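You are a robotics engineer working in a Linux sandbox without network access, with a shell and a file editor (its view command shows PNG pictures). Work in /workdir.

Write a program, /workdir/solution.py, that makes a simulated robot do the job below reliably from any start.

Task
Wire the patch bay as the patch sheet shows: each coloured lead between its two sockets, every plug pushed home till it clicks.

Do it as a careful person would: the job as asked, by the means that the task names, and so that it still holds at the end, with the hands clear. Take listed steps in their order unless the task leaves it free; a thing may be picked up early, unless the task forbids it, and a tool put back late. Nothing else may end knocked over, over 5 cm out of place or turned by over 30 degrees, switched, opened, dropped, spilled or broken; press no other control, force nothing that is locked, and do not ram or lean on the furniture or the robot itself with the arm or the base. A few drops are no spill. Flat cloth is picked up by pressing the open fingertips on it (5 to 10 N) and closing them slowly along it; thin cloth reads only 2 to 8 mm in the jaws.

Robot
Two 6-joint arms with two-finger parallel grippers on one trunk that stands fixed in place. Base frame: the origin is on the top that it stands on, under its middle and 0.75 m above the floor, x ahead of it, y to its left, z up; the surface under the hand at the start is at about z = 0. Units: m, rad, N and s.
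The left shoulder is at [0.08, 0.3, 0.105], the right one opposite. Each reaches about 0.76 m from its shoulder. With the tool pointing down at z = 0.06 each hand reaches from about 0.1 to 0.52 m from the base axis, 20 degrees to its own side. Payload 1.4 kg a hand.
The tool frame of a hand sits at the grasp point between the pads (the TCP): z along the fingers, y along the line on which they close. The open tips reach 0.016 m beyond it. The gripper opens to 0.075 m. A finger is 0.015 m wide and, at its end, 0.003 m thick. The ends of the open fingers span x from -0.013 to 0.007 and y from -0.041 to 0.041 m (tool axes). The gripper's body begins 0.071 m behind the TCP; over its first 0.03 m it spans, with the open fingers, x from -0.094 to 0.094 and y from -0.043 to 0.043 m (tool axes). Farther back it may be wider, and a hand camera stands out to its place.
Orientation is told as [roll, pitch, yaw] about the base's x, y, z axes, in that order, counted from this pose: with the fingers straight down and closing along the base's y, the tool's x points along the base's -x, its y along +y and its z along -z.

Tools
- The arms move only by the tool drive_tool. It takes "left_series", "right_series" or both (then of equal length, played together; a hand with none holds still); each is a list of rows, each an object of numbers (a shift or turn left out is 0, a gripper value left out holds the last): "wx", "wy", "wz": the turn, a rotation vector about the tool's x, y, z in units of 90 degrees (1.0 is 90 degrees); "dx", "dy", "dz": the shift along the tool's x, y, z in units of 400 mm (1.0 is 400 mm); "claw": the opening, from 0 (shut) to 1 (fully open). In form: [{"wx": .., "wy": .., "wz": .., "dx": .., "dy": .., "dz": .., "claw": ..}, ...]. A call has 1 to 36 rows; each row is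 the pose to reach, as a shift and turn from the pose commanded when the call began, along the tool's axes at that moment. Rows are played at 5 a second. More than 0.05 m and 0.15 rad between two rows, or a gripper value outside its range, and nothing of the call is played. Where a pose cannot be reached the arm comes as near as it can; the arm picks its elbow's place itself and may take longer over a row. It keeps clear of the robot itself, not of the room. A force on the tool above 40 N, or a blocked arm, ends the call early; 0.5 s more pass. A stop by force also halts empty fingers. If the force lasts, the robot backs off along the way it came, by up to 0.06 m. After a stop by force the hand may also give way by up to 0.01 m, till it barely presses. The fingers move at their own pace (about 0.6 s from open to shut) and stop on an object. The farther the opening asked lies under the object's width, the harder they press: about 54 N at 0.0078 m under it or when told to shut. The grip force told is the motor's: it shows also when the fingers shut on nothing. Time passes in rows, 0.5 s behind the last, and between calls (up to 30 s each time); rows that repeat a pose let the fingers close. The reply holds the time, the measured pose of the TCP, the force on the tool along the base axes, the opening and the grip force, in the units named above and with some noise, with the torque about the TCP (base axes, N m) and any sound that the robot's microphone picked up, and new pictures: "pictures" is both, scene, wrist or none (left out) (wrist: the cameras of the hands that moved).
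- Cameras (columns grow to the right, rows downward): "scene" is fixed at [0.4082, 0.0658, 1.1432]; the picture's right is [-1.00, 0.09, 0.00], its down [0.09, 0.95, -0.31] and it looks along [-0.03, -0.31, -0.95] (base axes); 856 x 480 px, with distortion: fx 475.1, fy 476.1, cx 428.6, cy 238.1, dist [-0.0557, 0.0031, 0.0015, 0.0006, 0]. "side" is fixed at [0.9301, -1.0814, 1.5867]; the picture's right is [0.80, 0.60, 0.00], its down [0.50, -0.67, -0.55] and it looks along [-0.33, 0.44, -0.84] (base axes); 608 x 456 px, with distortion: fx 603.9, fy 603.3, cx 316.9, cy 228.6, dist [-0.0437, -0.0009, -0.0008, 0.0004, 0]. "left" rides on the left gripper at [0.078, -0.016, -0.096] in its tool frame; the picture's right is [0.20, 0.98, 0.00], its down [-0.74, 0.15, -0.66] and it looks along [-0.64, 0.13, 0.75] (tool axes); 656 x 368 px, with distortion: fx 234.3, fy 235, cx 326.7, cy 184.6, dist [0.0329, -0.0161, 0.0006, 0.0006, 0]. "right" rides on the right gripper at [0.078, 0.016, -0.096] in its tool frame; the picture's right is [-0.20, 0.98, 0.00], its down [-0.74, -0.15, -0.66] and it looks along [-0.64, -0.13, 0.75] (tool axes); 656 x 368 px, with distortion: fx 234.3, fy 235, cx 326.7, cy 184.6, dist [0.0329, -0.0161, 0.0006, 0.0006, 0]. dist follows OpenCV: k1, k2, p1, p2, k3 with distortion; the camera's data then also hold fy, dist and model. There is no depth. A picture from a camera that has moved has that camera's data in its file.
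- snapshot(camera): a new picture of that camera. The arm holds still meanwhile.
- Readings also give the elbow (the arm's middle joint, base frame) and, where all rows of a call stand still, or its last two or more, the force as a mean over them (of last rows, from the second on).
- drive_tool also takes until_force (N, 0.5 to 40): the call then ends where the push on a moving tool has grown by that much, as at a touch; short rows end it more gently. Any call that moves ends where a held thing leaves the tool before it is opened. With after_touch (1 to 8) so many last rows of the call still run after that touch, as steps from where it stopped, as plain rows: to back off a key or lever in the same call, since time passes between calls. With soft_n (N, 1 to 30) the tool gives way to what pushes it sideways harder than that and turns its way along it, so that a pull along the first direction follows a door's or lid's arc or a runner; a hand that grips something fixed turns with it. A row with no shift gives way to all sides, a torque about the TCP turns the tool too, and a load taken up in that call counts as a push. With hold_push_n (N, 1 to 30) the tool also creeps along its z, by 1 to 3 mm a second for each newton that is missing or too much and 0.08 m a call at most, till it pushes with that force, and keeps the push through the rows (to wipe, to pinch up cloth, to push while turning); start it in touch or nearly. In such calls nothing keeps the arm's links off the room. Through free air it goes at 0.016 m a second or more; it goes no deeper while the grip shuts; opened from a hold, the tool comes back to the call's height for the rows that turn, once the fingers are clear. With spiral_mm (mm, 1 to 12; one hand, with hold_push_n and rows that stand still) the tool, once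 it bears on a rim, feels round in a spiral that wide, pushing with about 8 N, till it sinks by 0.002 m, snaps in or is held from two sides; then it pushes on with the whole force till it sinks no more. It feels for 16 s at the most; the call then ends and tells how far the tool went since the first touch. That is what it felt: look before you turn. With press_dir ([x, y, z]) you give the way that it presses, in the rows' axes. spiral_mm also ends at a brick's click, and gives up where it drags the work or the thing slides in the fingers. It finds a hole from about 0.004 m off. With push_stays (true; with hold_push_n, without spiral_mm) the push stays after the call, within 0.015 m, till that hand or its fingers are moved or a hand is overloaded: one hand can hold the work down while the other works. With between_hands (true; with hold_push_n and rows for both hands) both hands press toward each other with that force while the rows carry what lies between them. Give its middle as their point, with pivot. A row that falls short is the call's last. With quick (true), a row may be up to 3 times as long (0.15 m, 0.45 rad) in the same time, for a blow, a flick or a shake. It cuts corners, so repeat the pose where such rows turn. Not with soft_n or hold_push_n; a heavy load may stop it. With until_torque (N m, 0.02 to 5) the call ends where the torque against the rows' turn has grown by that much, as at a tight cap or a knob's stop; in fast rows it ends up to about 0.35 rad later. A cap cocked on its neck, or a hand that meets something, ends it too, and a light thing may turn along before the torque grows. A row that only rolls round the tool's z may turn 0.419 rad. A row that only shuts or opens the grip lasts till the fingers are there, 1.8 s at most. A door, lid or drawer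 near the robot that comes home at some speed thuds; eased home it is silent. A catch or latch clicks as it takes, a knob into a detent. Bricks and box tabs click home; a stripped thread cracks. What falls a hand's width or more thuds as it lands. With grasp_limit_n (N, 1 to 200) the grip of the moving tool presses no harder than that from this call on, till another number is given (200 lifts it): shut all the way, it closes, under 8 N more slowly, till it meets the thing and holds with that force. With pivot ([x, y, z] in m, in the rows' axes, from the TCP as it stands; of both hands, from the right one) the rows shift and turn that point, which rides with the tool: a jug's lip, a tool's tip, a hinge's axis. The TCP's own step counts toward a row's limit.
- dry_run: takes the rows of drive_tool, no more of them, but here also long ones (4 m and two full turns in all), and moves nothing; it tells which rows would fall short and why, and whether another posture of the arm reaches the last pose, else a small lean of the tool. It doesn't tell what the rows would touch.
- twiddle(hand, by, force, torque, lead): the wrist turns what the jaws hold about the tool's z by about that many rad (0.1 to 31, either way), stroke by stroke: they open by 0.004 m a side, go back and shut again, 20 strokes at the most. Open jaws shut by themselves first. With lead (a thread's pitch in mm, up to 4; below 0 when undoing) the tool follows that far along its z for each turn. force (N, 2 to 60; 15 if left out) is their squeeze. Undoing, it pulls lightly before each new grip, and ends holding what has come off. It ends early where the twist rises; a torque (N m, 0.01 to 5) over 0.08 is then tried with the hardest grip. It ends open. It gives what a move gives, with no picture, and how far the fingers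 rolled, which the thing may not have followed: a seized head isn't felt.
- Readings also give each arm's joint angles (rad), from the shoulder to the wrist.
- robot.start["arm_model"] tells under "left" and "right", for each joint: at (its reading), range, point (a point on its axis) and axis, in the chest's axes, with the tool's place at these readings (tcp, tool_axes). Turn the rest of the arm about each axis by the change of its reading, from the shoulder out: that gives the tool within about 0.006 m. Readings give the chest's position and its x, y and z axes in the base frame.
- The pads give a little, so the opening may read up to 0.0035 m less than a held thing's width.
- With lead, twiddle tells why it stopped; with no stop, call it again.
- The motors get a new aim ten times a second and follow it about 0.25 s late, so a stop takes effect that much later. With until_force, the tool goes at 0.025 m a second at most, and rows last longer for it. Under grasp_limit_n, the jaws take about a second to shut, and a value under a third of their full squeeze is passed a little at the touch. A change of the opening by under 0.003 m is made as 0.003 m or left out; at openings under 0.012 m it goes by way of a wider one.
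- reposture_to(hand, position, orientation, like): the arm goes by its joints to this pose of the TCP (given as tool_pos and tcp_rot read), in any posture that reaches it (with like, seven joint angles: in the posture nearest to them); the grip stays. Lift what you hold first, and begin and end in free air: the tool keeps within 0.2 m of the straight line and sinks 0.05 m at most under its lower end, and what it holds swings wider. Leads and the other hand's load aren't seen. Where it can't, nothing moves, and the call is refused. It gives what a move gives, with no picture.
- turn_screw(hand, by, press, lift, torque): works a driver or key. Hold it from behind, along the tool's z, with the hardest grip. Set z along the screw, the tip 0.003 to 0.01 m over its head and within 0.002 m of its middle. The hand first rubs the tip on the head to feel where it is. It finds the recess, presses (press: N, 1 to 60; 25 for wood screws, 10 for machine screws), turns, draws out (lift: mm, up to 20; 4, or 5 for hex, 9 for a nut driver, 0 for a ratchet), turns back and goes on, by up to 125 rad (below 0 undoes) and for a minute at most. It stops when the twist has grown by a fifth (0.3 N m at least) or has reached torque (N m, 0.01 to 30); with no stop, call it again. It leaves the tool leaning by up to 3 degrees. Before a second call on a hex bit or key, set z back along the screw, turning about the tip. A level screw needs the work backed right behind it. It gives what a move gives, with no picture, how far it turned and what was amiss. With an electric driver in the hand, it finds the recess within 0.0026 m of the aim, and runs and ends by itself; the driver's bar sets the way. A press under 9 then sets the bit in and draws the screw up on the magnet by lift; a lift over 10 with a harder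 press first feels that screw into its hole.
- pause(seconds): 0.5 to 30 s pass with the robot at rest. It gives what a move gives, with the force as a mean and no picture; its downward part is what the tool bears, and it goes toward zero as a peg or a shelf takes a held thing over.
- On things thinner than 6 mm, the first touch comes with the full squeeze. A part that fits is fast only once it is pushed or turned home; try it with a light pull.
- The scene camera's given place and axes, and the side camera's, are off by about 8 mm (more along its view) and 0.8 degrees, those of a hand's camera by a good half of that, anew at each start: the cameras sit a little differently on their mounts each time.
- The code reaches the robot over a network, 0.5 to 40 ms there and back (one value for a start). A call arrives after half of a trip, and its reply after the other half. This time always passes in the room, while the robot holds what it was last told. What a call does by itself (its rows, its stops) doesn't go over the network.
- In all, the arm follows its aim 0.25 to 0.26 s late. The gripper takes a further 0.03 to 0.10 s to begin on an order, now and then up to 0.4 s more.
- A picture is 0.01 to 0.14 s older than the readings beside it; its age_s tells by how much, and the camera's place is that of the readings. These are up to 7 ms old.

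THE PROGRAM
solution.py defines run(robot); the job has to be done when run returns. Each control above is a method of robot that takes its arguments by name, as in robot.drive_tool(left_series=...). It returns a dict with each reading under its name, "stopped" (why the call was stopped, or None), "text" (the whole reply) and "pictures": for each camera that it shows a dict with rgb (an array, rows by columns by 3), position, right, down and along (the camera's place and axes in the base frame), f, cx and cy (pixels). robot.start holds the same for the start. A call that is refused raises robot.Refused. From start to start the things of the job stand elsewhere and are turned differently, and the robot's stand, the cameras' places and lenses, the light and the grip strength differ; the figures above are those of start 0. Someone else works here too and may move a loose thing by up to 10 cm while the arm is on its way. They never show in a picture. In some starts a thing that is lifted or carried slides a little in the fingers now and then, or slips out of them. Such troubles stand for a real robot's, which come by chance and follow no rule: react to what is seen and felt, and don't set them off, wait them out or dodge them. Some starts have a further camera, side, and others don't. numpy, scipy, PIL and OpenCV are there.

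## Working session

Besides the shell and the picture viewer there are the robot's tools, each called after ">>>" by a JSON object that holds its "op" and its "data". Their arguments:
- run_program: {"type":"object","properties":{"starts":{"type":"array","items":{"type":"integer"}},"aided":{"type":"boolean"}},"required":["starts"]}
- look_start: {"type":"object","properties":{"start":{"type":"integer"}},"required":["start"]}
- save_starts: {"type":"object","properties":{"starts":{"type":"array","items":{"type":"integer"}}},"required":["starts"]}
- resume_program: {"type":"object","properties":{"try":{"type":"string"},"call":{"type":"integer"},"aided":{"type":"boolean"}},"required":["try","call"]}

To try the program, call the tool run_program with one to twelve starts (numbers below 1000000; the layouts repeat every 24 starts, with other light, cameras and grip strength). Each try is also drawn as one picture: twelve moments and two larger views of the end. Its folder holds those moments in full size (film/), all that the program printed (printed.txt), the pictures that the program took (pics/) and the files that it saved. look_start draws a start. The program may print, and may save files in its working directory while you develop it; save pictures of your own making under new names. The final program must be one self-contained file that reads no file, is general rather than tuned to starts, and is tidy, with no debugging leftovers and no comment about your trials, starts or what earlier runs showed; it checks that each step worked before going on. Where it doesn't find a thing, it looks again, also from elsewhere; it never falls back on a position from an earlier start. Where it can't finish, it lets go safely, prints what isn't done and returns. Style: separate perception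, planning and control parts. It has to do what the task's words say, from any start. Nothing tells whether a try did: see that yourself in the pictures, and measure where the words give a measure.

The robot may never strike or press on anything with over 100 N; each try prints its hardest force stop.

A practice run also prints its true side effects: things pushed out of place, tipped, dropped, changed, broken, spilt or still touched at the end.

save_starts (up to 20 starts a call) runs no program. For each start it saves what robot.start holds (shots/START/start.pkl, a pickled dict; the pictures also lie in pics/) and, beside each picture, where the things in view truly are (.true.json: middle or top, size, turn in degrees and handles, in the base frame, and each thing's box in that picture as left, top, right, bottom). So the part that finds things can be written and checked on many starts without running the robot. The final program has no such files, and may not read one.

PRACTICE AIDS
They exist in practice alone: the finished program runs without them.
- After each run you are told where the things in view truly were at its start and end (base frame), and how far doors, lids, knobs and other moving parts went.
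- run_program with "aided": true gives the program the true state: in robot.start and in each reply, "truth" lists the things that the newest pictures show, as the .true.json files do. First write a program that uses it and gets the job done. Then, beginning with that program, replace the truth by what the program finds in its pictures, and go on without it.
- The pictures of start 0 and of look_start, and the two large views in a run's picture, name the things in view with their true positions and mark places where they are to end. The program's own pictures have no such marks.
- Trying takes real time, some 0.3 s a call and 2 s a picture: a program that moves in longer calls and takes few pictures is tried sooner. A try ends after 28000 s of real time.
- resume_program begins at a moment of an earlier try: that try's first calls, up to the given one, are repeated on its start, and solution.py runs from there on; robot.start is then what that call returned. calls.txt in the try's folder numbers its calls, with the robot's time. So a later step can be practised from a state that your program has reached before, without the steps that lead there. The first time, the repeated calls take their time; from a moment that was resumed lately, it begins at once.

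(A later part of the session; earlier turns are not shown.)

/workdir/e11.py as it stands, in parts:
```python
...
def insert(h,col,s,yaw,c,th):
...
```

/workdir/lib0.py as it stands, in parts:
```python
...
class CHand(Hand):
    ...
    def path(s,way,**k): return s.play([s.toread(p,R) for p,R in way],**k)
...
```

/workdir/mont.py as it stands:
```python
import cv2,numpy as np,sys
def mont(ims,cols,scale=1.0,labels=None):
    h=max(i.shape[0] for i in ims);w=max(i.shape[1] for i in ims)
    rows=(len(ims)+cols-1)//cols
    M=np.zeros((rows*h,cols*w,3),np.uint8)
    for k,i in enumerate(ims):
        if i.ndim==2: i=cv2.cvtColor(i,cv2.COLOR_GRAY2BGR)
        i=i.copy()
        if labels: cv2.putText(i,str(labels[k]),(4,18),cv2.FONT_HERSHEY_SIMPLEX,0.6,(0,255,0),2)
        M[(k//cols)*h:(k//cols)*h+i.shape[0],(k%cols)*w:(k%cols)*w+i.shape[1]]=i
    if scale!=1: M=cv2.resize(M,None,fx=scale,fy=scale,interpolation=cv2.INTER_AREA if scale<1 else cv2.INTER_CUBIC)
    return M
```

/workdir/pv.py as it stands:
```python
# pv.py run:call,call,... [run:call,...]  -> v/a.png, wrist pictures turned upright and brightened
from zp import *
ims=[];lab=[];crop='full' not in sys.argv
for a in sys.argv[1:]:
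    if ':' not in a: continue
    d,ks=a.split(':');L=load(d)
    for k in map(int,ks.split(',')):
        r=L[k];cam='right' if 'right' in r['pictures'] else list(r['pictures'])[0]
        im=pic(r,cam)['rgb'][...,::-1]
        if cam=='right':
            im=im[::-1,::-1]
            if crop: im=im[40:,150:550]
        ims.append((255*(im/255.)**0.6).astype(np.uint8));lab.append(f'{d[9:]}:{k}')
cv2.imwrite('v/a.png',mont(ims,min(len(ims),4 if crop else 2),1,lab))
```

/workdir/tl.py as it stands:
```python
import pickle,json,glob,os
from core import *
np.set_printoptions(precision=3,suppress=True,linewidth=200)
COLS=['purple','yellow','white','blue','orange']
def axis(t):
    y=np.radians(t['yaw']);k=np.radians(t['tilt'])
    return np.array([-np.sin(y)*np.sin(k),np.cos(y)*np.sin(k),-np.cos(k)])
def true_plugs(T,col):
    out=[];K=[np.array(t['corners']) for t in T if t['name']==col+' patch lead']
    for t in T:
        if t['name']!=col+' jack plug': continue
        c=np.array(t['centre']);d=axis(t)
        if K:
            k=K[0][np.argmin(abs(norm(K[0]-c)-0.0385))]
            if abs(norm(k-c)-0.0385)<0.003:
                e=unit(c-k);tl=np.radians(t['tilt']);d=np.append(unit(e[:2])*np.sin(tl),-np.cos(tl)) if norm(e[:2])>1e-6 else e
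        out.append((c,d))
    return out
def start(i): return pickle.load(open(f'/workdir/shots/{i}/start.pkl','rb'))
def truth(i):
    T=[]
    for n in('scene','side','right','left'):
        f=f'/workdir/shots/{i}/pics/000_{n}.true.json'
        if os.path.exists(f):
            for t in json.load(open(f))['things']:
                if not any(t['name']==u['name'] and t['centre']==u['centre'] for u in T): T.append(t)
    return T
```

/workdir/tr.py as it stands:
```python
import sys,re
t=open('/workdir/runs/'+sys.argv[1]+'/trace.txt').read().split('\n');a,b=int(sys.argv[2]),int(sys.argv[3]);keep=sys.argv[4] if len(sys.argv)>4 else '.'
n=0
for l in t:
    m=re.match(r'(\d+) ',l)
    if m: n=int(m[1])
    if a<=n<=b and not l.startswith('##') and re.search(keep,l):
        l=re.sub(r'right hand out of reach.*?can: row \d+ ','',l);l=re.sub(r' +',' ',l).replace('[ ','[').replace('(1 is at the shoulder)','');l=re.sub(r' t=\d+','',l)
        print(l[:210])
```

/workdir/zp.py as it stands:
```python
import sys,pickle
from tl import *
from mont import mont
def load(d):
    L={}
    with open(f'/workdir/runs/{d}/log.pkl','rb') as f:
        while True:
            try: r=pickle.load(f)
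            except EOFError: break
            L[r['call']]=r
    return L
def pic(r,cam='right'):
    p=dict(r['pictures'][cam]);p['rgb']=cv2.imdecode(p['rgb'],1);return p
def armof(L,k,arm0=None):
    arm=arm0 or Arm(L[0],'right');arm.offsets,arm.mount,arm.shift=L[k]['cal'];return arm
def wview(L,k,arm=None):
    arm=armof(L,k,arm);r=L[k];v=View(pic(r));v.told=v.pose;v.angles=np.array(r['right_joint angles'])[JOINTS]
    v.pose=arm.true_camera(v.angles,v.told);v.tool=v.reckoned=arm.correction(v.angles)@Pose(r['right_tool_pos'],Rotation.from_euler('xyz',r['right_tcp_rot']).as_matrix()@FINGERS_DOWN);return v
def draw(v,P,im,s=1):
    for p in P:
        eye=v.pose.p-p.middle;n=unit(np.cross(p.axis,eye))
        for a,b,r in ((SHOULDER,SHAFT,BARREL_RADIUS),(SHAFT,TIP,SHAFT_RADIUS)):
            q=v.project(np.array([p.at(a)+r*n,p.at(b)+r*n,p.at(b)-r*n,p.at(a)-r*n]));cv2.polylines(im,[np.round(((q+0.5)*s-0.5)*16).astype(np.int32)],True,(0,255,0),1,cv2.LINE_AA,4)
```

>>> {"op": "run_program", "data": {"starts": [0,2,3,5,6,8,9,10], "aided": true}}

```text
start 0: the program ran to its end; ended at 236 s after 151 calls; force stops 0; side effects: pb blue lead b is still touched; pb blue lead is still touched; picture: runs/027_start0/film.png
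truly, at the start (base frame, m): purple patch lead middle [0.471, -0.582, 0.0]; purple jack plug middle [0.386, -0.638, 0.007], turned 109.0 degrees; purple jack plug middle [0.37, -0.593, 0.007], turned 109.0 degrees; yellow patch lead middle [0.346, -0.536, 0.004]; yellow jack plug middle [0.245, -0.524, 0.007], turned 69.0 degrees; yellow jack plug middle [0.262, -0.479, 0.007], turned 70.0 degrees; white patch lead middle [0.282, -0.039, 0.004]; white jack plug middle [0.205, -0.106, 0.007], turned 118.0 degrees; white jack plug middle [0.183, -0.064, 0.007], turned 118.0 degrees; blue patch lead middle [0.397, 0.014, 0.004]; blue jack plug middle [0.295, 0.008, 0.007], turned 80.0 degrees; blue jack plug middle [0.304, 0.055, 0.007], turned 79.0 degrees; orange patch lead middle [0.285, 0.09, 0.004]; orange jack plug middle [0.183, 0.075, 0.007], turned 83.0 degrees; orange jack plug middle [0.189, 0.122, 0.007], turned 83.0 degrees; patch sheet middle [0.11, -0.58, 0.107], turned 89.0 degrees
truly, at the end (base frame, m): purple patch lead middle [0.471, -0.582, 0.0]; purple jack plug middle [0.386, -0.638, 0.007], turned 109.0 degrees; purple jack plug middle [0.37, -0.593, 0.007], turned 109.0 degrees; yellow patch lead middle [0.302, -0.388, 0.17]; yellow jack plug middle [0.271, -0.398, 0.083], turned 52.0 degrees; yellow jack plug middle [0.309, -0.354, 0.066], turned 37.0 degrees; white patch lead middle [0.295, -0.198, 0.152]; white jack plug middle [0.309, -0.226, 0.054], turned 108.0 degrees; white jack plug middle [0.271, -0.182, 0.054], turned 92.0 degrees; blue patch lead middle [0.302, -0.346, 0.101]; blue jack plug middle [0.309, -0.397, 0.054], turned 73.0 degrees; blue jack plug middle [0.27, -0.355, 0.067], turned 45.0 degrees; orange patch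 lead middle [0.285, 0.09, 0.004]; orange jack plug middle [0.184, 0.075, 0.007], turned 83.0 degrees; orange jack plug middle [0.189, 0.122, 0.007], turned 83.0 degrees; burnt valve middle [0.2, 0.48, 0.044], turned 90.0 degrees
white home [5, 10] t=108 ; blue home [5, 6, 10] t=183 ; TROUBLE 151 the yellow plug would not come out
cpu 12

start 2: the program ran to its end; ended at 394 s after 259 calls; force stops 1, the hardest at 40 N; side effects: pb yellow lead is still touched; picture: runs/027_start2/film.png
truly, at the start (base frame, m): purple patch lead middle [0.359, -0.622, 0.004]; purple jack plug middle [0.257, -0.633, 0.007], turned 83.0 degrees; purple jack plug middle [0.264, -0.585, 0.007], turned 83.0 degrees; yellow patch lead middle [0.321, -0.505, 0.004]; yellow jack plug middle [0.222, -0.528, 0.007], turned 90.0 degrees; yellow jack plug middle [0.223, -0.48, 0.007], turned 90.0 degrees; white patch lead middle [0.474, -0.066, 0.0]; white jack plug middle [0.373, -0.08, 0.007], turned 85.0 degrees; white jack plug middle [0.378, -0.032, 0.007], turned 85.0 degrees; blue patch lead middle [0.467, 0.006, 0.0]; blue jack plug middle [0.368, 0.028, 0.007], turned 64.0 degrees; blue jack plug middle [0.389, 0.071, 0.007], turned 64.0 degrees; orange patch lead middle [0.356, 0.11, 0.004]; orange jack plug middle [0.252, 0.116, 0.007], turned 67.0 degrees; orange jack plug middle [0.271, 0.161, 0.007], turned 67.0 degrees; burnt valve middle [0.2, 0.48, 0.044], turned 90.0 degrees
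truly, at the end (base frame, m): purple patch lead middle [0.359, -0.622, 0.004]; purple jack plug middle [0.257, -0.633, 0.007], turned 83.0 degrees; purple jack plug middle [0.264, -0.585, 0.007], turned 83.0 degrees; yellow patch lead middle [0.323, -0.395, 0.18]; yellow jack plug middle [0.282, -0.4, 0.075], turned 73.0 degrees; yellow jack plug middle [0.351, -0.332, 0.105], turned 84.0 degrees; white patch lead middle [0.259, -0.224, 0.157]; white jack plug middle [0.262, -0.3, 0.074], turned 62.0 degrees; white jack plug middle [0.271, -0.182, 0.054], turned 79.0 degrees; blue patch lead middle [0.326, -0.352, 0.107]; blue jack plug middle [0.309, -0.397, 0.054], turned 63.0 degrees; blue jack plug middle [0.271, -0.355, 0.066], turned 53.0 degrees; orange patch lead middle [0.356, 0.11, 0.004]; orange jack plug middle [0.253, 0.116, 0.007], turned 67.0 degrees; orange jack plug middle [0.271, 0.161, 0.007], turned 67.0 degrees; burnt valve middle [0.2, 0.48, 0.044], turned 90.0 degrees
white home [5] t=226 ; blue home [5, 6] t=308 ; 256 take_upright stops so far: 1, the hardest at 40 N | stopped in row 4 (right hand): the force on the too ; TROUBLE 259 the yellow plug slipped from the fingers
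cpu 21

start 3: the program ran to its end; ended at 74 s after 38 calls; force stops 0; side effects: pb white lead b is still touched; picture: runs/027_start3/film.png
truly, at the start (base frame, m): purple patch lead middle [0.356, -0.571, 0.004]; purple jack plug middle [0.274, -0.632, 0.007], turned 113.0 degrees; purple jack plug middle [0.255, -0.588, 0.007], turned 113.0 degrees; yellow patch lead middle [0.376, -0.507, 0.004]; yellow jack plug middle [0.277, -0.53, 0.007], turned 90.0 degrees; yellow jack plug middle [0.277, -0.482, 0.007], turned 90.0 degrees; white patch lead middle [0.388, -0.021, 0.004]; white jack plug middle [0.311, -0.088, 0.007], turned 119.0 degrees; white jack plug middle [0.294, -0.056, 0.007], turned 125.0 degrees; blue patch lead middle [0.242, -0.037, 0.004]; blue jack plug middle [0.176, -0.114, 0.007], turned 126.0 degrees; blue jack plug middle [0.149, -0.075, 0.007], turned 125.0 degrees; orange patch lead middle [0.391, 0.172, 0.004]; orange jack plug middle [0.311, 0.109, 0.007], turned 115.0 degrees; orange jack plug middle [0.291, 0.153, 0.007], turned 115.0 degrees; burnt valve middle [0.2, 0.48, 0.044], turned 90.0 degrees
truly, at the end (base frame, m): purple patch lead middle [0.356, -0.571, 0.004]; purple jack plug middle [0.274, -0.632, 0.007], turned 113.0 degrees; purple jack plug middle [0.255, -0.588, 0.007], turned 113.0 degrees; yellow patch lead middle [0.376, -0.507, 0.004]; yellow jack plug middle [0.277, -0.53, 0.007], turned 90.0 degrees; yellow jack plug middle [0.277, -0.482, 0.007], turned 90.0 degrees; white patch lead middle [0.339, -0.272, 0.385]; white jack plug middle [0.331, -0.264, 0.247], turned 118.0 degrees; white jack plug middle [0.307, -0.223, 0.369], turned 107.0 degrees; blue patch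 lead middle [0.241, -0.033, 0.004]; blue jack plug middle [0.177, -0.113, 0.007], turned 128.0 degrees; blue jack plug middle [0.149, -0.075, 0.007], turned 127.0 degrees; orange patch lead middle [0.391, 0.172, 0.004]; orange jack plug middle [0.311, 0.109, 0.007], turned 115.0 degrees; orange jack plug middle [0.291, 0.153, 0.007], turned 115.0 degrees; burnt valve middle [0.2, 0.48, 0.044], turned 90.0 degrees
TROUBLE 38 the white lead would not stand on the bay
cpu 5

start 5: the program ran to its end; ended at 297 s after 211 calls; force stops 1, the hardest at 40 N; side effects: none; picture: runs/027_start5/film.png
truly, at the start (base frame, m): purple patch lead middle [0.329, -0.576, 0.004]; purple jack plug middle [0.242, -0.63, 0.007], turned 108.0 degrees; purple jack plug middle [0.227, -0.585, 0.007], turned 108.0 degrees; yellow patch lead middle [0.282, -0.45, 0.005]; yellow jack plug middle [0.191, -0.489, 0.007], turned 105.0 degrees; yellow jack plug middle [0.179, -0.443, 0.007], turned 105.0 degrees; white patch lead middle [0.268, -0.108, 0.004]; white jack plug middle [0.166, -0.084, 0.007], turned 57.0 degrees; white jack plug middle [0.193, -0.044, 0.007], turned 57.0 degrees; blue patch lead middle [0.346, 0.04, 0.004]; blue jack plug middle [0.245, 0.027, 0.007], turned 84.0 degrees; blue jack plug middle [0.25, 0.075, 0.007], turned 84.0 degrees; orange patch lead middle [0.45, 0.084, 0.003]; orange jack plug middle [0.35, 0.098, 0.007], turned 69.0 degrees; orange jack plug middle [0.367, 0.143, 0.007], turned 69.0 degrees; burnt valve middle [0.2, 0.48, 0.044], turned 90.0 degrees
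truly, at the end (base frame, m): purple patch lead middle [0.329, -0.576, 0.004]; purple jack plug middle [0.242, -0.63, 0.007], turned 108.0 degrees; purple jack plug middle [0.227, -0.585, 0.007], turned 108.0 degrees; yellow patch lead middle [0.286, -0.451, 0.004]; yellow jack plug middle [0.193, -0.485, 0.007], turned 104.0 degrees; yellow jack plug middle [0.191, -0.463, 0.007], turned 122.0 degrees; white patch lead middle [0.285, -0.186, 0.157]; white jack plug middle [0.308, -0.226, 0.071], turned 115.0 degrees; white jack plug middle [0.271, -0.183, 0.055], turned 86.0 degrees; blue patch lead middle [0.347, 0.041, 0.004]; blue jack plug middle [0.246, 0.027, 0.007], turned 83.0 degrees; blue jack plug middle [0.252, 0.083, 0.007], turned 79.0 degrees; orange patch lead middle [0.45, 0.084, 0.003]; orange jack plug middle [0.35, 0.098, 0.007], turned 69.0 degrees; orange jack plug middle [0.367, 0.143, 0.007], turned 69.0 degrees; burnt valve middle [0.2, 0.48, 0.044], turned 90.0 degrees
79 press heard: snap | stops so far: 1, the hardest at 40 N | stopped in row 2 (right hand): the fo ; white home [5] t=164 ; 112 pinch row 2 (row 2: joint 4 at its end (1 is at the shoulder); short by 0.009 m and 0.052 rad) | ; TROUBLE 211 the blue lead could not be picked up
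cpu 16

start 6: the program ran to its end; ended at 36 s after 16 calls; force stops 0; side effects: none; picture: runs/027_start6/film.png
truly, at the start (base frame, m): purple patch lead middle [0.472, -0.614, 0.0]; purple jack plug middle [0.37, -0.615, 0.007], turned 77.0 degrees; purple jack plug middle [0.381, -0.568, 0.007], turned 77.0 degrees; yellow patch lead middle [0.28, -0.46, 0.004]; yellow jack plug middle [0.184, -0.493, 0.007], turned 96.0 degrees; yellow jack plug middle [0.179, -0.446, 0.007], turned 96.0 degrees; white patch lead middle [0.283, -0.069, 0.004]; white jack plug middle [0.188, -0.105, 0.007], turned 98.0 degrees; white jack plug middle [0.181, -0.058, 0.007], turned 98.0 degrees; blue patch lead middle [0.335, 0.035, 0.004]; blue jack plug middle [0.244, -0.01, 0.007], turned 102.0 degrees; blue jack plug middle [0.234, 0.037, 0.007], turned 102.0 degrees; orange patch lead middle [0.439, 0.111, 0.004]; orange jack plug middle [0.34, 0.086, 0.007], turned 90.0 degrees; orange jack plug middle [0.34, 0.134, 0.007], turned 90.0 degrees; patch sheet middle [0.047, -0.565, 0.107], turned 89.0 degrees
truly, at the end (base frame, m): purple patch lead middle [0.472, -0.614, 0.0]; purple jack plug middle [0.37, -0.615, 0.007], turned 77.0 degrees; purple jack plug middle [0.381, -0.568, 0.007], turned 77.0 degrees; yellow patch lead middle [0.28, -0.46, 0.004]; yellow jack plug middle [0.184, -0.493, 0.007], turned 96.0 degrees; yellow jack plug middle [0.179, -0.446, 0.007], turned 96.0 degrees; white patch lead middle [0.283, -0.069, 0.004]; white jack plug middle [0.188, -0.105, 0.007], turned 98.0 degrees; white jack plug middle [0.181, -0.058, 0.007], turned 98.0 degrees; blue patch lead middle [0.335, 0.035, 0.004]; blue jack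 plug middle [0.244, -0.01, 0.007], turned 102.0 degrees; blue jack plug middle [0.234, 0.037, 0.007], turned 102.0 degrees; orange patch lead middle [0.439, 0.111, 0.004]; orange jack plug middle [0.34, 0.086, 0.007], turned 90.0 degrees; orange jack plug middle [0.34, 0.134, 0.007], turned 90.0 degrees; burnt valve middle [0.2, 0.48, 0.044], turned 90.0 degrees
TROUBLE 16 the patch sheet could not be read
cpu 3

start 8: the program ran to its end; ended at 311 s after 200 calls; force stops 2, the hardest at 44 N; side effects: pb blue lead b is still touched; pb blue lead is still touched; picture: runs/027_start8/film.png
truly, at the start (base frame, m): purple patch lead middle [0.423, -0.526, 0.004]; purple jack plug middle [0.334, -0.576, 0.007], turned 106.0 degrees; purple jack plug middle [0.321, -0.53, 0.007], turned 106.0 degrees; yellow patch lead middle [0.382, -0.435, 0.004]; yellow jack plug middle [0.286, -0.469, 0.007], turned 96.0 degrees; yellow jack plug middle [0.281, -0.421, 0.007], turned 96.0 degrees; white patch lead middle [0.275, -0.068, 0.004]; white jack plug middle [0.175, -0.087, 0.007], turned 88.0 degrees; white jack plug middle [0.177, -0.04, 0.007], turned 88.0 degrees; blue patch lead middle [0.367, 0.101, 0.004]; blue jack plug middle [0.281, 0.046, 0.007], turned 108.0 degrees; blue jack plug middle [0.266, 0.092, 0.007], turned 108.0 degrees; orange patch lead middle [0.381, 0.198, 0.004]; orange jack plug middle [0.287, 0.159, 0.007], turned 99.0 degrees; orange jack plug middle [0.279, 0.207, 0.007], turned 99.0 degrees; patch sheet middle [0.102, -0.546, 0.107], turned 89.0 degrees
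truly, at the end (base frame, m): purple patch lead middle [0.423, -0.526, 0.004]; purple jack plug middle [0.334, -0.576, 0.007], turned 106.0 degrees; purple jack plug middle [0.321, -0.53, 0.007], turned 106.0 degrees; yellow patch lead middle [0.287, -0.336, 0.171]; yellow jack plug middle [0.263, -0.347, 0.082], turned 43.0 degrees; yellow jack plug middle [0.309, -0.305, 0.065], turned 41.0 degrees; white patch lead middle [0.295, -0.148, 0.152]; white jack plug middle [0.309, -0.175, 0.054], turned 108.0 degrees; white jack plug middle [0.271, -0.132, 0.054], turned 93.0 degrees; blue patch lead middle [0.289, -0.303, 0.102]; blue jack plug middle [0.309, -0.347, 0.054], turned 76.0 degrees; blue jack plug middle [0.272, -0.303, 0.067], turned 29.0 degrees; orange patch lead middle [0.381, 0.198, 0.004]; orange jack plug middle [0.287, 0.159, 0.007], turned 99.0 degrees; orange jack plug middle [0.279, 0.207, 0.007], turned 99.0 degrees; burnt valve middle [0.2, 0.53, 0.044], turned 90.0 degrees
white home [5, 10] t=119 ; blue home [5, 6, 10] t=208 ; 198 take_upright stops so far: 1, the hardest at 44 N | stopped in row 4 (right hand): the force on the too ; 200 draw_out stops so far: 2, the hardest at 44 N | stopped in row 5 (right hand): the force on the too ; TROUBLE 200 the yellow plug slipped from the fingers
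cpu 17

start 9: the program ran to its end; ended at 147 s after 92 calls; force stops 0; side effects: none; picture: runs/027_start9/film.png
truly, at the start (base frame, m): purple patch lead middle [0.414, -0.637, 0.004]; purple jack plug middle [0.312, -0.631, 0.007], turned 73.0 degrees; purple jack plug middle [0.326, -0.585, 0.007], turned 73.0 degrees; yellow patch lead middle [0.399, -0.537, 0.004]; yellow jack plug middle [0.297, -0.536, 0.007], turned 76.0 degrees; yellow jack plug middle [0.309, -0.489, 0.007], turned 76.0 degrees; white patch lead middle [0.243, -0.118, 0.004]; white jack plug middle [0.146, -0.148, 0.007], turned 94.0 degrees; white jack plug middle [0.143, -0.1, 0.007], turned 94.0 degrees; blue patch lead middle [0.245, 0.027, 0.004]; blue jack plug middle [0.145, 0.007, 0.007], turned 88.0 degrees; blue jack plug middle [0.147, 0.055, 0.007], turned 88.0 degrees; orange patch lead middle [0.319, 0.161, 0.004]; orange jack plug middle [0.218, 0.148, 0.007], turned 84.0 degrees; orange jack plug middle [0.223, 0.196, 0.007], turned 84.0 degrees; patch sheet middle [0.075, -0.59, 0.107], turned 75.0 degrees
truly, at the end (base frame, m): purple patch lead middle [0.414, -0.637, 0.004]; purple jack plug middle [0.312, -0.631, 0.007], turned 73.0 degrees; purple jack plug middle [0.326, -0.585, 0.007], turned 73.0 degrees; yellow patch lead middle [0.399, -0.537, 0.004]; yellow jack plug middle [0.297, -0.536, 0.007], turned 76.0 degrees; yellow jack plug middle [0.309, -0.489, 0.007], turned 76.0 degrees; white patch lead middle [0.296, -0.199, 0.152]; white jack plug middle [0.309, -0.226, 0.054], turned 110.0 degrees; white jack plug middle [0.271, -0.183, 0.054], turned 97.0 degrees; blue patch lead middle [0.245, 0.027, 0.004];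 blue jack plug middle [0.145, 0.007, 0.007], turned 88.0 degrees; blue jack plug middle [0.147, 0.055, 0.007], turned 88.0 degrees; orange patch lead middle [0.319, 0.161, 0.004]; orange jack plug middle [0.218, 0.148, 0.007], turned 84.0 degrees; orange jack plug middle [0.223, 0.196, 0.007], turned 84.0 degrees; burnt valve middle [0.2, 0.48, 0.044], turned 90.0 degrees
white home [5, 10] t=118 ; TROUBLE 92 the blue lead was not found on the table
cpu 7

start 10: the program ran to its end; ended at 38 s after 18 calls; force stops 0; side effects: none; picture: runs/027_start10/film.png
truly, at the start (base frame, m): purple patch lead middle [0.383, -0.62, 0.004]; purple jack plug middle [0.281, -0.622, 0.007], turned 77.0 degrees; purple jack plug middle [0.291, -0.575, 0.007], turned 78.0 degrees; yellow patch lead middle [0.384, -0.521, 0.004]; yellow jack plug middle [0.283, -0.522, 0.007], turned 77.0 degrees; yellow jack plug middle [0.293, -0.476, 0.007], turned 77.0 degrees; white patch lead middle [0.287, -0.116, 0.004]; white jack plug middle [0.186, -0.129, 0.007], turned 85.0 degrees; white jack plug middle [0.191, -0.082, 0.007], turned 84.0 degrees; blue patch lead middle [0.328, 0.054, 0.004]; blue jack plug middle [0.232, 0.022, 0.007], turned 95.0 degrees; blue jack plug middle [0.228, 0.07, 0.007], turned 95.0 degrees; orange patch lead middle [0.383, 0.215, 0.004]; orange jack plug middle [0.311, 0.144, 0.007], turned 121.0 degrees; orange jack plug middle [0.286, 0.185, 0.007], turned 121.0 degrees; burnt valve middle [0.2, 0.48, 0.044], turned 90.0 degrees
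truly, at the end (base frame, m): purple patch lead middle [0.383, -0.62, 0.004]; purple jack plug middle [0.281, -0.622, 0.007], turned 77.0 degrees; purple jack plug middle [0.291, -0.575, 0.007], turned 78.0 degrees; yellow patch lead middle [0.384, -0.521, 0.004]; yellow jack plug middle [0.283, -0.522, 0.007], turned 77.0 degrees; yellow jack plug middle [0.293, -0.476, 0.007], turned 77.0 degrees; white patch lead middle [0.287, -0.116, 0.004]; white jack plug middle [0.186, -0.129, 0.007], turned 85.0 degrees; white jack plug middle [0.191, -0.082, 0.007], turned 84.0 degrees; blue patch lead middle [0.328, 0.054, 0.004]; blue jack plug middle [0.232, 0.022, 0.007], turned 95.0 degrees; blue jack plug middle [0.228, 0.07, 0.007], turned 95.0 degrees; orange patch lead middle [0.383, 0.215, 0.004]; orange jack plug middle [0.311, 0.144, 0.007], turned 121.0 degrees; orange jack plug middle [0.286, 0.185, 0.007], turned 121.0 degrees; burnt valve middle [0.2, 0.48, 0.044], turned 90.0 degrees
TROUBLE 18 the patch sheet could not be read
cpu 4
```

```bash
cd /workdir; python3 tr.py 027_start0 128 151 | cut -c1-180; python3 pv.py 027_start0:134,135,136,145,146,147 027_start8:196,197 2>&1 | tail -1
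```

```text
128 bring.land p=[296 -359 387] -48/61/2 e=[0 3 -1] w=12.7 
129 bring.land p=[301 -359 141] -51/61/4 e=[6 1 7] w=12.7 
130 bring.land p=[315 -357 122] -52/62/4 e=[6 -1 11] w=12.7 
 held th=60 [9.7 0.3 18.3] 0.91 tip [316.6 -356.8 68.4] lean 2.7 err [0.9 -0.2 -1.1] tip [1.4 0.8 -1.1] 2deg n 0 fix [-0.0 -0.0 -0.0] T:[269 -397 83]/12 [314 -356 108]/3
 standing_plugs yellow [269 -398 82]/8 1.22 err [-0.1 -1.2 -1.2] tip [6.6 -1.0 -1.7] 10deg; T:[269 -397 83]/12 [314 -356 108]/3
 < find_standing P([268.9 -398.2 81.8] [0.01 0.14 -0.99] 1.22)
 < land (P([9.7 0.3 18.3] [0.86 -0. 0.5 ] 0.91), P([268.9 -398.2 81.8] [0.01 0.14 -0.99] 1.22))
131 seat.align p=[315 -358 118] -52/62/4 e=[6 -2 11] w=12.7 
 held th=59 [10.0 -0.0 17.8] 0.94 tip [316.8 -357.9 65.3] lean 3.9 err [-0.5 -1.7 -0.3] tip [0.6 -1.2 -0.2] 2deg n 1 fix [-0.1 -0.3 0.5] T:[269 -397 83]/12 [315 -355 104]/3
132 seat.align p=[315 -357 110] -52/60/4 e=[12 -2 19] w=12.7 
 held th=58 [10.1 -0.0 17.6] 0.94 tip [315.9 -356.4 57.2] lean 2.4 err [-0.7 -0.9 -0.4] tip [0.1 -0.4 -0.4] 1deg n 1 fix [-0.1 -0.4 1.0] T:[270 -398 83]/14 [315 -355 96]/2
133 seat.align p=[312 -356 101] -50/58/1 e=[15 -1 18] w=12.7 
 held th=59 [10.1 -0.0 17.8] 0.97 tip [310.8 -354.0 48.0] lean 0.4 err [-0.1 -0.2 -0.5] tip [0.6 -1.1 -0.5] 2deg n 1 fix [0.2 -0.2 1.0] T:[271 -398 83]/15 [311 -354 87]/2
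134 seat.align p=[310 -355 98] -50/58/1 e=[16 1 15] w=12.7 
 held th=60 [9.8 -0.1 18.4] 1.01 tip [307.6 -353.2 45.7] lean 1.9 err [-0.6 -1.2 0.1] tip [-0.2 -1.8 0.1] 1deg n 1 fix [-0.3 -0.6 1.1] T:[270 -399 82]/16 [309 -353 84]/3
135 seat.align p=[309 -355 100] -50/58/2 e=[15 2 13] w=12.7 
 held th=60 [10.0 -0.1 18.1] 1.04 tip [307.2 -351.3 46.6] lean 2.1 err [-0.1 -1.6 0.0] tip [0.0 -1.4 0.0] 0deg n 1 fix [0.5 0.2 0.4] T:[269 -397 83]/13 [308 -351 85]/2
136 seat.align p=[308 -355 101] -50/60/2 e=[15 4 12] w=12.7 
 held th=60 [9.9 0.2 18.2] 1.01 tip [308.0 -354.0 47.9] lean 0.9 err [-0.4 -1.5 -0.6] tip [0.4 -1.6 -0.6] 1deg n 2 fix [0.2 -1.0 0.6] T:[268 -396 83]/12 [308 -353 87]/1
 < align (P([9.9 0.2 18.2] [0.87 -0. 0.5 ] 1.01), 0.0029)
137 seat.push_in p=[308 -356 95] -50/61/1 e=[18 2 19] w=12.7 
138 seat.push_in p=[308 -356 92] -50/61/1 e=[20 2 21] w=12.7 
139 seat.push_in p=[308 -356 87] -50/61/1 e=[25 1 26] w=12.7 
140 seat.push_in p=[308 -356 84] -49/61/0 e=[31 -1 33] w=12.7 
141 seat.push_in p=[308 -356 78] -49/61/0 e=[31 -1 32] w=12.7 
 < push_in 0.0170
142 bring.seat p=[310 -356 80] -50/61/1 e=[2 -0 2] w=12.7 
143 bring.seat p=[312 -356 81] -51/61/3 e=[4 0 3] w=24.5 
 seated_plug yellow [309 -355 65]/1 1.07 err [-0.2 0.4 -0.5] tip [-0.7 0.4 -0.5] 1deg; T:[271 -399 82]/17 [309 -355 65]/0
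 < seat P([308.8 -354.6 64.5] [-0.01 0. -1. ] 1.07)
144 bring.back_off p=[293 -331 86] -51/60/3 e=[4 4 -0] w=24.5 
145 bring.take_upright p=[260 -366 100] -53/45/15 e=[11 14 -1] w=31.9 
 standing_plugs yellow [269 -398 82]/10 0.96 err [-1.3 -0.4 -0.8] tip [7.3 0.5 -1.3] 13deg; T:[270 -398 83]/14 [309 -354 66]/1
 < find_standing P([268.7 -398.4 82.2] [0.03 0.18 -0.98] 0.96)
146 bring.take_upright p=[276 -378 91] -53/41/18 e=[4 26 -2] w=32.1 
147 bring.take_upright p=[278 -379 90] -52/38/24 e=[9 49 -5] w=32.7 
148 bring.take_upright p=[283 -371 93] -53/38/26 e=[14 56 -2] w=11.6 
 held th=46 [3.4 -0.3 28.5] 0.12 tip [295.2 -357.7 40.3] lean 19.7 err [-18.6 -15.8 10.6] tip [-13.8 -3.7 12.8] 20deg n 0 fix [0.0 0.0 0.0] T:[271 -399 83]/14 [309 -354 66]/0
 < take_upright P([3.4 -0.3 28.5] [0.72 -0.02 0.7 ] 0.12)
149 finish.draw_out p=[283 -366 95] -49/37/25 e=[0 6 -16] w=11.2 
150 finish.draw_out p=[283 -365 97] -49/37/25 e=[-22 12 -45] w=11.2 
151 finish.draw_out p=[283 -365 98] -49/37/25 e=[-39 16 -78] w=11.4 
IndexError: list index out of range
```

```bash
cd /workdir; python3 pv.py 027_start0:130,136,143,145 full; cp v/a.png v/b.png; python3 - <<'EOF'
import sys;sys.path.insert(0,'/workdir')
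from zp import *
L=load('027_start0')
for k in (119,120,121,122,130,136,143,145,148):
    if L[k].get('truth') and L[k]['pictures']: print(k,[(t['name'][:6],(np.array(t['corners'])*1000).round().astype(int).tolist(),t['top_z']) for t in L[k]['truth'] if t['name'] in('blue patch lead','yellow patch lead')])
EOF
```

```text
119 [('yellow', [[280, -537, 7], [382, -570, 3], [395, -540, 3], [297, -492, 7]], 0.007), ('blue p', [[272, -355, 103], [308, -400, 115], [309, -399, 127], [306, -350, 192]], 0.207)]
121 [('yellow', [[280, -537, 7], [382, -570, 3], [395, -540, 3], [297, -492, 7]], 0.007), ('blue p', [[272, -355, 103], [308, -400, 115], [309, -399, 127], [306, -350, 192]], 0.207)]
130 [('yellow', [[269, -430, 212], [270, -430, 218], [312, -356, 145], [312, -356, 145]], 0.238), ('blue p', [[271, -354, 103], [308, -398, 91], [371, -340, 133], [365, -328, 114]], 0.146)]
136 [('yellow', [[267, -404, 120], [275, -419, 214], [308, -355, 148], [307, -354, 124]], 0.232), ('blue p', [[268, -355, 103], [308, -398, 91], [358, -338, 87], [341, -330, 59]], 0.12)]
143 [('yellow', [[274, -410, 118], [288, -419, 181], [322, -376, 200], [309, -355, 103]], 0.221), ('blue p', [[269, -356, 103], [309, -398, 91], [353, -349, 83], [335, -340, 51]], 0.119)]
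145 [('yellow', [[271, -407, 119], [283, -415, 183], [319, -373, 201], [308, -354, 103]], 0.222), ('blue p', [[257, -343, 100], [308, -397, 91], [325, -328, 108], [316, -310, 78]], 0.12)]
148 [('yellow', [[273, -408, 119], [286, -418, 182], [320, -375, 201], [309, -354, 103]], 0.221), ('blue p', [[261, -350, 104], [308, -397, 91], [329, -317, 105], [323, -310, 86]], 0.122)]
```

View /workdir/v/b.png

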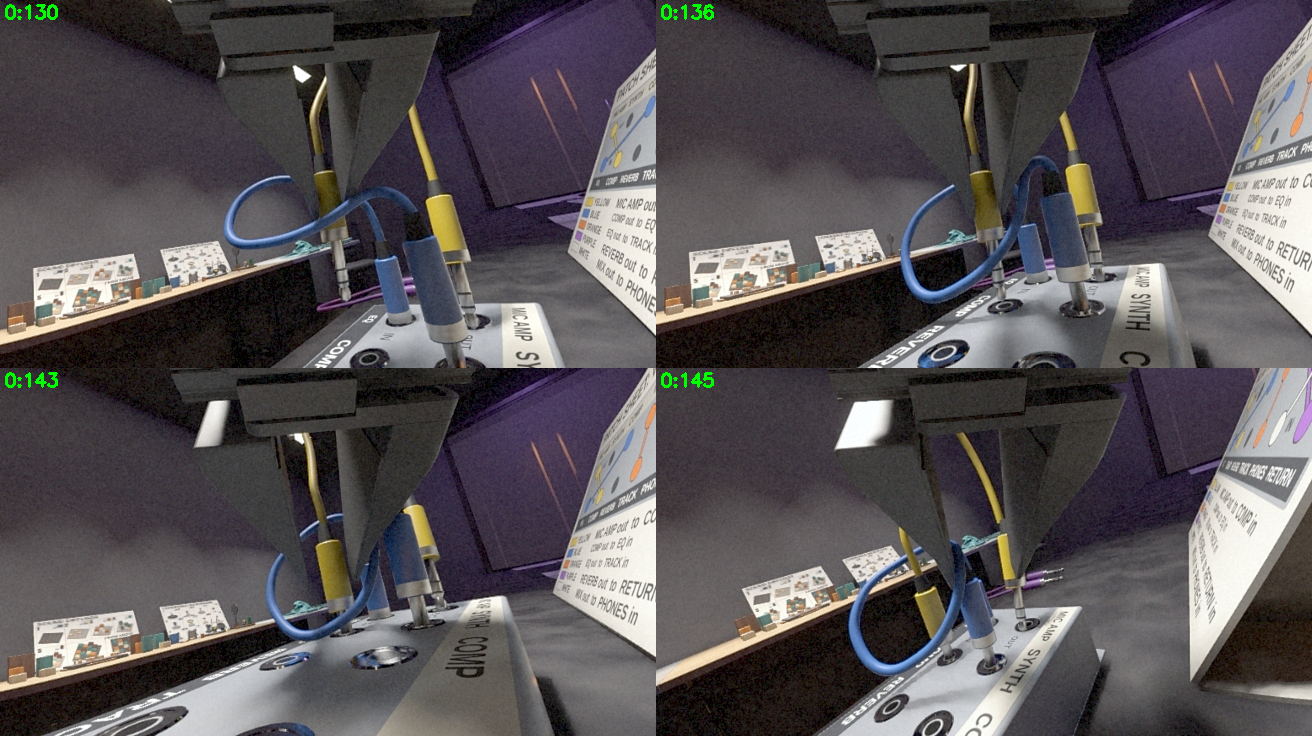

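```bash
cd /workdir; python3 tr.py 027_start6 8 16 | cut -c1-150; python3 tr.py 027_start3 12 30 "pinch|drag|lift|lying|held"| cut -c1-170; python3 tr.py 027_start9 72 92 | cut -c1-170 | head -24
```

```text
8 survey.calibrate p=[314 -224 98] -40/5/-0 e=[-0 0 -0] w=75.0 
 < calibrate [289.8 -290.7 45.0]
9 survey.read_sheet p=[305 14 152] 45/20/-0 e=[0 -0 1] w=75.0 
10 snapshot {'camera': 'scene'}
11 survey.read_sheet p=[346 -294 236] -45/22/3 e=[0 2 -2] w=75.0 
12 survey.read_sheet p=[360 -402 232] -112/21/17 e=[0 1 1] w=75.0 
13 survey.read_sheet p=[346 -298 238] -45/22/3 e=[-0 -1 0] w=75.0 
14 survey.read_sheet p=[351 -494 212] -126/23/13 e=[1 2 3] w=75.0 
15 survey.read_sheet p=[346 -298 237] -45/22/3 e=[0 -1 -1] w=75.0 
16 survey.read_sheet p=[373 -565 233] -136/17/19 e=[0 3 2] w=75.0 
 lying_plugs white [289 -60 7]/90 1.09 err [-4.9 -4.1 0.2] tip [-4.6 -4.5 0.2] 1deg; [307 -92 7]/90 1.07 err [-4.0 -3.8 0.2] tip [-3.3 -5.1 0.2] 2deg; T:[311 -88 7]/90 [2
 lying_plugs white [290 -59 7]/90 1.09 err [-4.5 -3.2 0.2] tip [-4.6 -3.1 0.2] 0deg; [309 -92 7]/90 0.99 err [-2.4 -3.7 0.2] tip [-0.8 -6.3 0.2] 5deg; T:[311 -88 7]/90 [2
15 take.pinch p=[322 -83 69] 33/-8/0 e=[1 0 2] w=28.3 
16 take.pinch p=[319 -85 31] 33/-14/-0 e=[-2 -2 2] w=28.3 
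 lying_plugs white [307 -91 7]/90 0.89 err [-4.4 -3.2 0.2] tip [-4.8 -2.3 0.2] 1deg; T:[311 -88 7]/90 [294 -56 7]/90
17 take.pinch p=[324 -83 7] 28/-14/-0 e=[1 -0 3] w=28.3 
18 take.pinch p=[323 -83 6] 28/-14/-0 e=[1 -1 3] w=12.5 
 < pinch P([14.2 0.0 15.1] [0.97 0. 0.25] 0.00)
19 take.drag p=[311 -84 7] -30/-15/-0 e=[0 -0 -0] w=12.5 
20 take.drag p=[311 -83 8] -30/-14/-0 e=[-0 0 0] w=28.6 
 < drag P([295.3 -74.6 7.2] [-0.87 0.49 0. ] 0.00)
21 take.pinch p=[310 -82 30] -30/-34/-0 e=[1 0 1] w=28.6 
 lying_plugs white [298 -54 7]/90 1.03 err [-4.6 -1.3 0.2] tip [-4.8 -2.3 -0.5] 2deg; [294 -76 7]/90 0.98 err [-3.9 -1.8 0.2] tip [-4.1 -2.2 0.2] 1deg; T:[298 -74 7]/90 [
22 take.pinch p=[314 -57 30] -19/-27/0 e=[1 -0 1] w=28.6 
 lying_plugs white [297 -54 7]/90 1.04 err [-5.7 -1.5 0.2] tip [-5.9 -2.3 -0.5] 2deg; T:[298 -74 7]/90 [303 -53 7]/91
23 take.pinch p=[313 -56 8] -19/-32/-0 e=[2 1 3] w=28.6 
24 take.pinch p=[313 -56 8] -19/-32/0 e=[1 1 3] w=12.5 
 < pinch P([8.8 -0.0 20.0] [0.85 -0. 0.53] 0.00)
25 take.lift p=[302 -37 83] -20/57/0 e=[0 1 -0] w=12.5 
 held th=59 [7.9 -0.4 18.2] 0.98 tip [299.6 -37.0 31.3] lean 2.1 err [-4.0 -2.1 -0.2] tip [-4.1 -2.5 -0.2] 1deg n 0 fix [0.0 0.0 0.0] T:[284 -67 37]/20 [305 -35 70]/2
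26 take.lift p=[307 -37 380] -24/66/19 e=[-0 2 -3] w=12.5 
 < lift P([7.9 -0.4 18.2] [0.86 -0.01 0.51] 0.98)
 held th=59 [7.9 0.1 17.6] 1.00 tip [305.5 -225.9 58.3] lean 0.4 err [-2.6 -1.6 -0.2] tip [-3.1 -2.1 -0.3] 1deg n 4 fix [-0.4 0.9 0.0] T:[326 -264 80]/25 [308 -224 97]/1
72 bring.leave p=[340 -228 228] 0/18/0 e=[-1 -1 -2] w=24.6 
73 p=[340 -228 228] 0/18/0 e=[-1 -1 -2] w=24.6 
CHECKPOINT 1 call 73
74 snapshot {'camera': 'scene'}
 lying_plugs blue T:[145 7 7]/90 [147 55 7]/90
75 take.find_lead p=[225 -88 102] 15/0/-0 e=[-1 -1 4] w=74.8 
76 take.find_lead p=[224 -89 101] 15/-0/-0 e=[-1 -2 3] w=74.8 
 lying_plugs blue [147 55 7]/90 0.88 err [-0.3 -0.2 0.2] tip [-0.3 0.5 0.2] 1deg; [172 5 7]/90 0.84 err [27.4 -2.3 0.2] tip [27.4 -2.6 0.2] 1deg; T:[145 7 7]/90 [147 55 7
77 take.find_lead p=[220 42 108] 15/0/0 e=[-2 -4 3] w=74.8 
78 take.find_lead p=[220 43 109] 15/0/0 e=[-1 -3 4] w=74.8 
 lying_plugs blue [172 51 7]/90 0.71 err [24.9 -3.8 0.2] tip [24.9 -3.9 0.2] 0deg; [178 4 7]/90 0.64 err [32.9 -3.2 0.2] tip [32.9 -3.5 0.2] 0deg; T:[145 7 7]/90 [147 55 
79 take.find_lead p=[217 105 104] 15/10/0 e=[-2 -3 4] w=74.8 
80 take.find_lead p=[218 106 105] 15/10/0 e=[-1 -2 5] w=74.8 
 lying_plugs blue [185 1 7]/90 0.51 err [39.8 -5.5 0.2] tip [39.8 -5.8 0.2] 0deg; [188 48 7]/90 0.50 err [41.4 -6.6 0.2] tip [40.9 -11.5 0.2] 7deg; T:[145 7 7]/90 [147 55
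81 take.find_lead p=[320 125 99] 15/20/0 e=[-3 1 1] w=74.8 
82 take.find_lead p=[321 124 99] 15/20/0 e=[-1 -0 2] w=74.8 
 lying_plugs blue [287 26 7]/90 0.55 err [140.1 -29.3 0.2] tip [102.9 -66.4 0.2] 86deg; [288 36 7]/90 0.43 err [140.6 -18.6 0.2] tip [179.6 18.6 0.2] 89deg; T:[145 7 7]/9
83 take.find_lead p=[356 -68 95] 15/-0/0 e=[0 -0 -3] w=74.8 
84 take.find_lead p=[356 -67 95] 15/-0/-0 e=[-0 -0 -3] w=74.8 
 lying_plugs blue [298 30 7]/90 0.44 err [151.3 -25.3 0.2] tip [143.6 -47.1 0.2] 35deg; [292 24 7]/90 0.44 err [146.6 17.0 0.2] tip [125.9 52.5 0.2] 65deg; T:[145 7 7]/90
85 take.find_lead p=[346 -515 100] -15/0/0 e=[0 -0 2] w=74.8 
86 take.find_lead p=[346 -515 100] -15/0/0 e=[1 0 2] w=74.8 
 lying_plugs blue T:[145 7 7]/90 [147 55 7]/90
87 take.find_lead p=[360 -650 100] -15/10/-0 e=[1 1 1] w=74.8 
```

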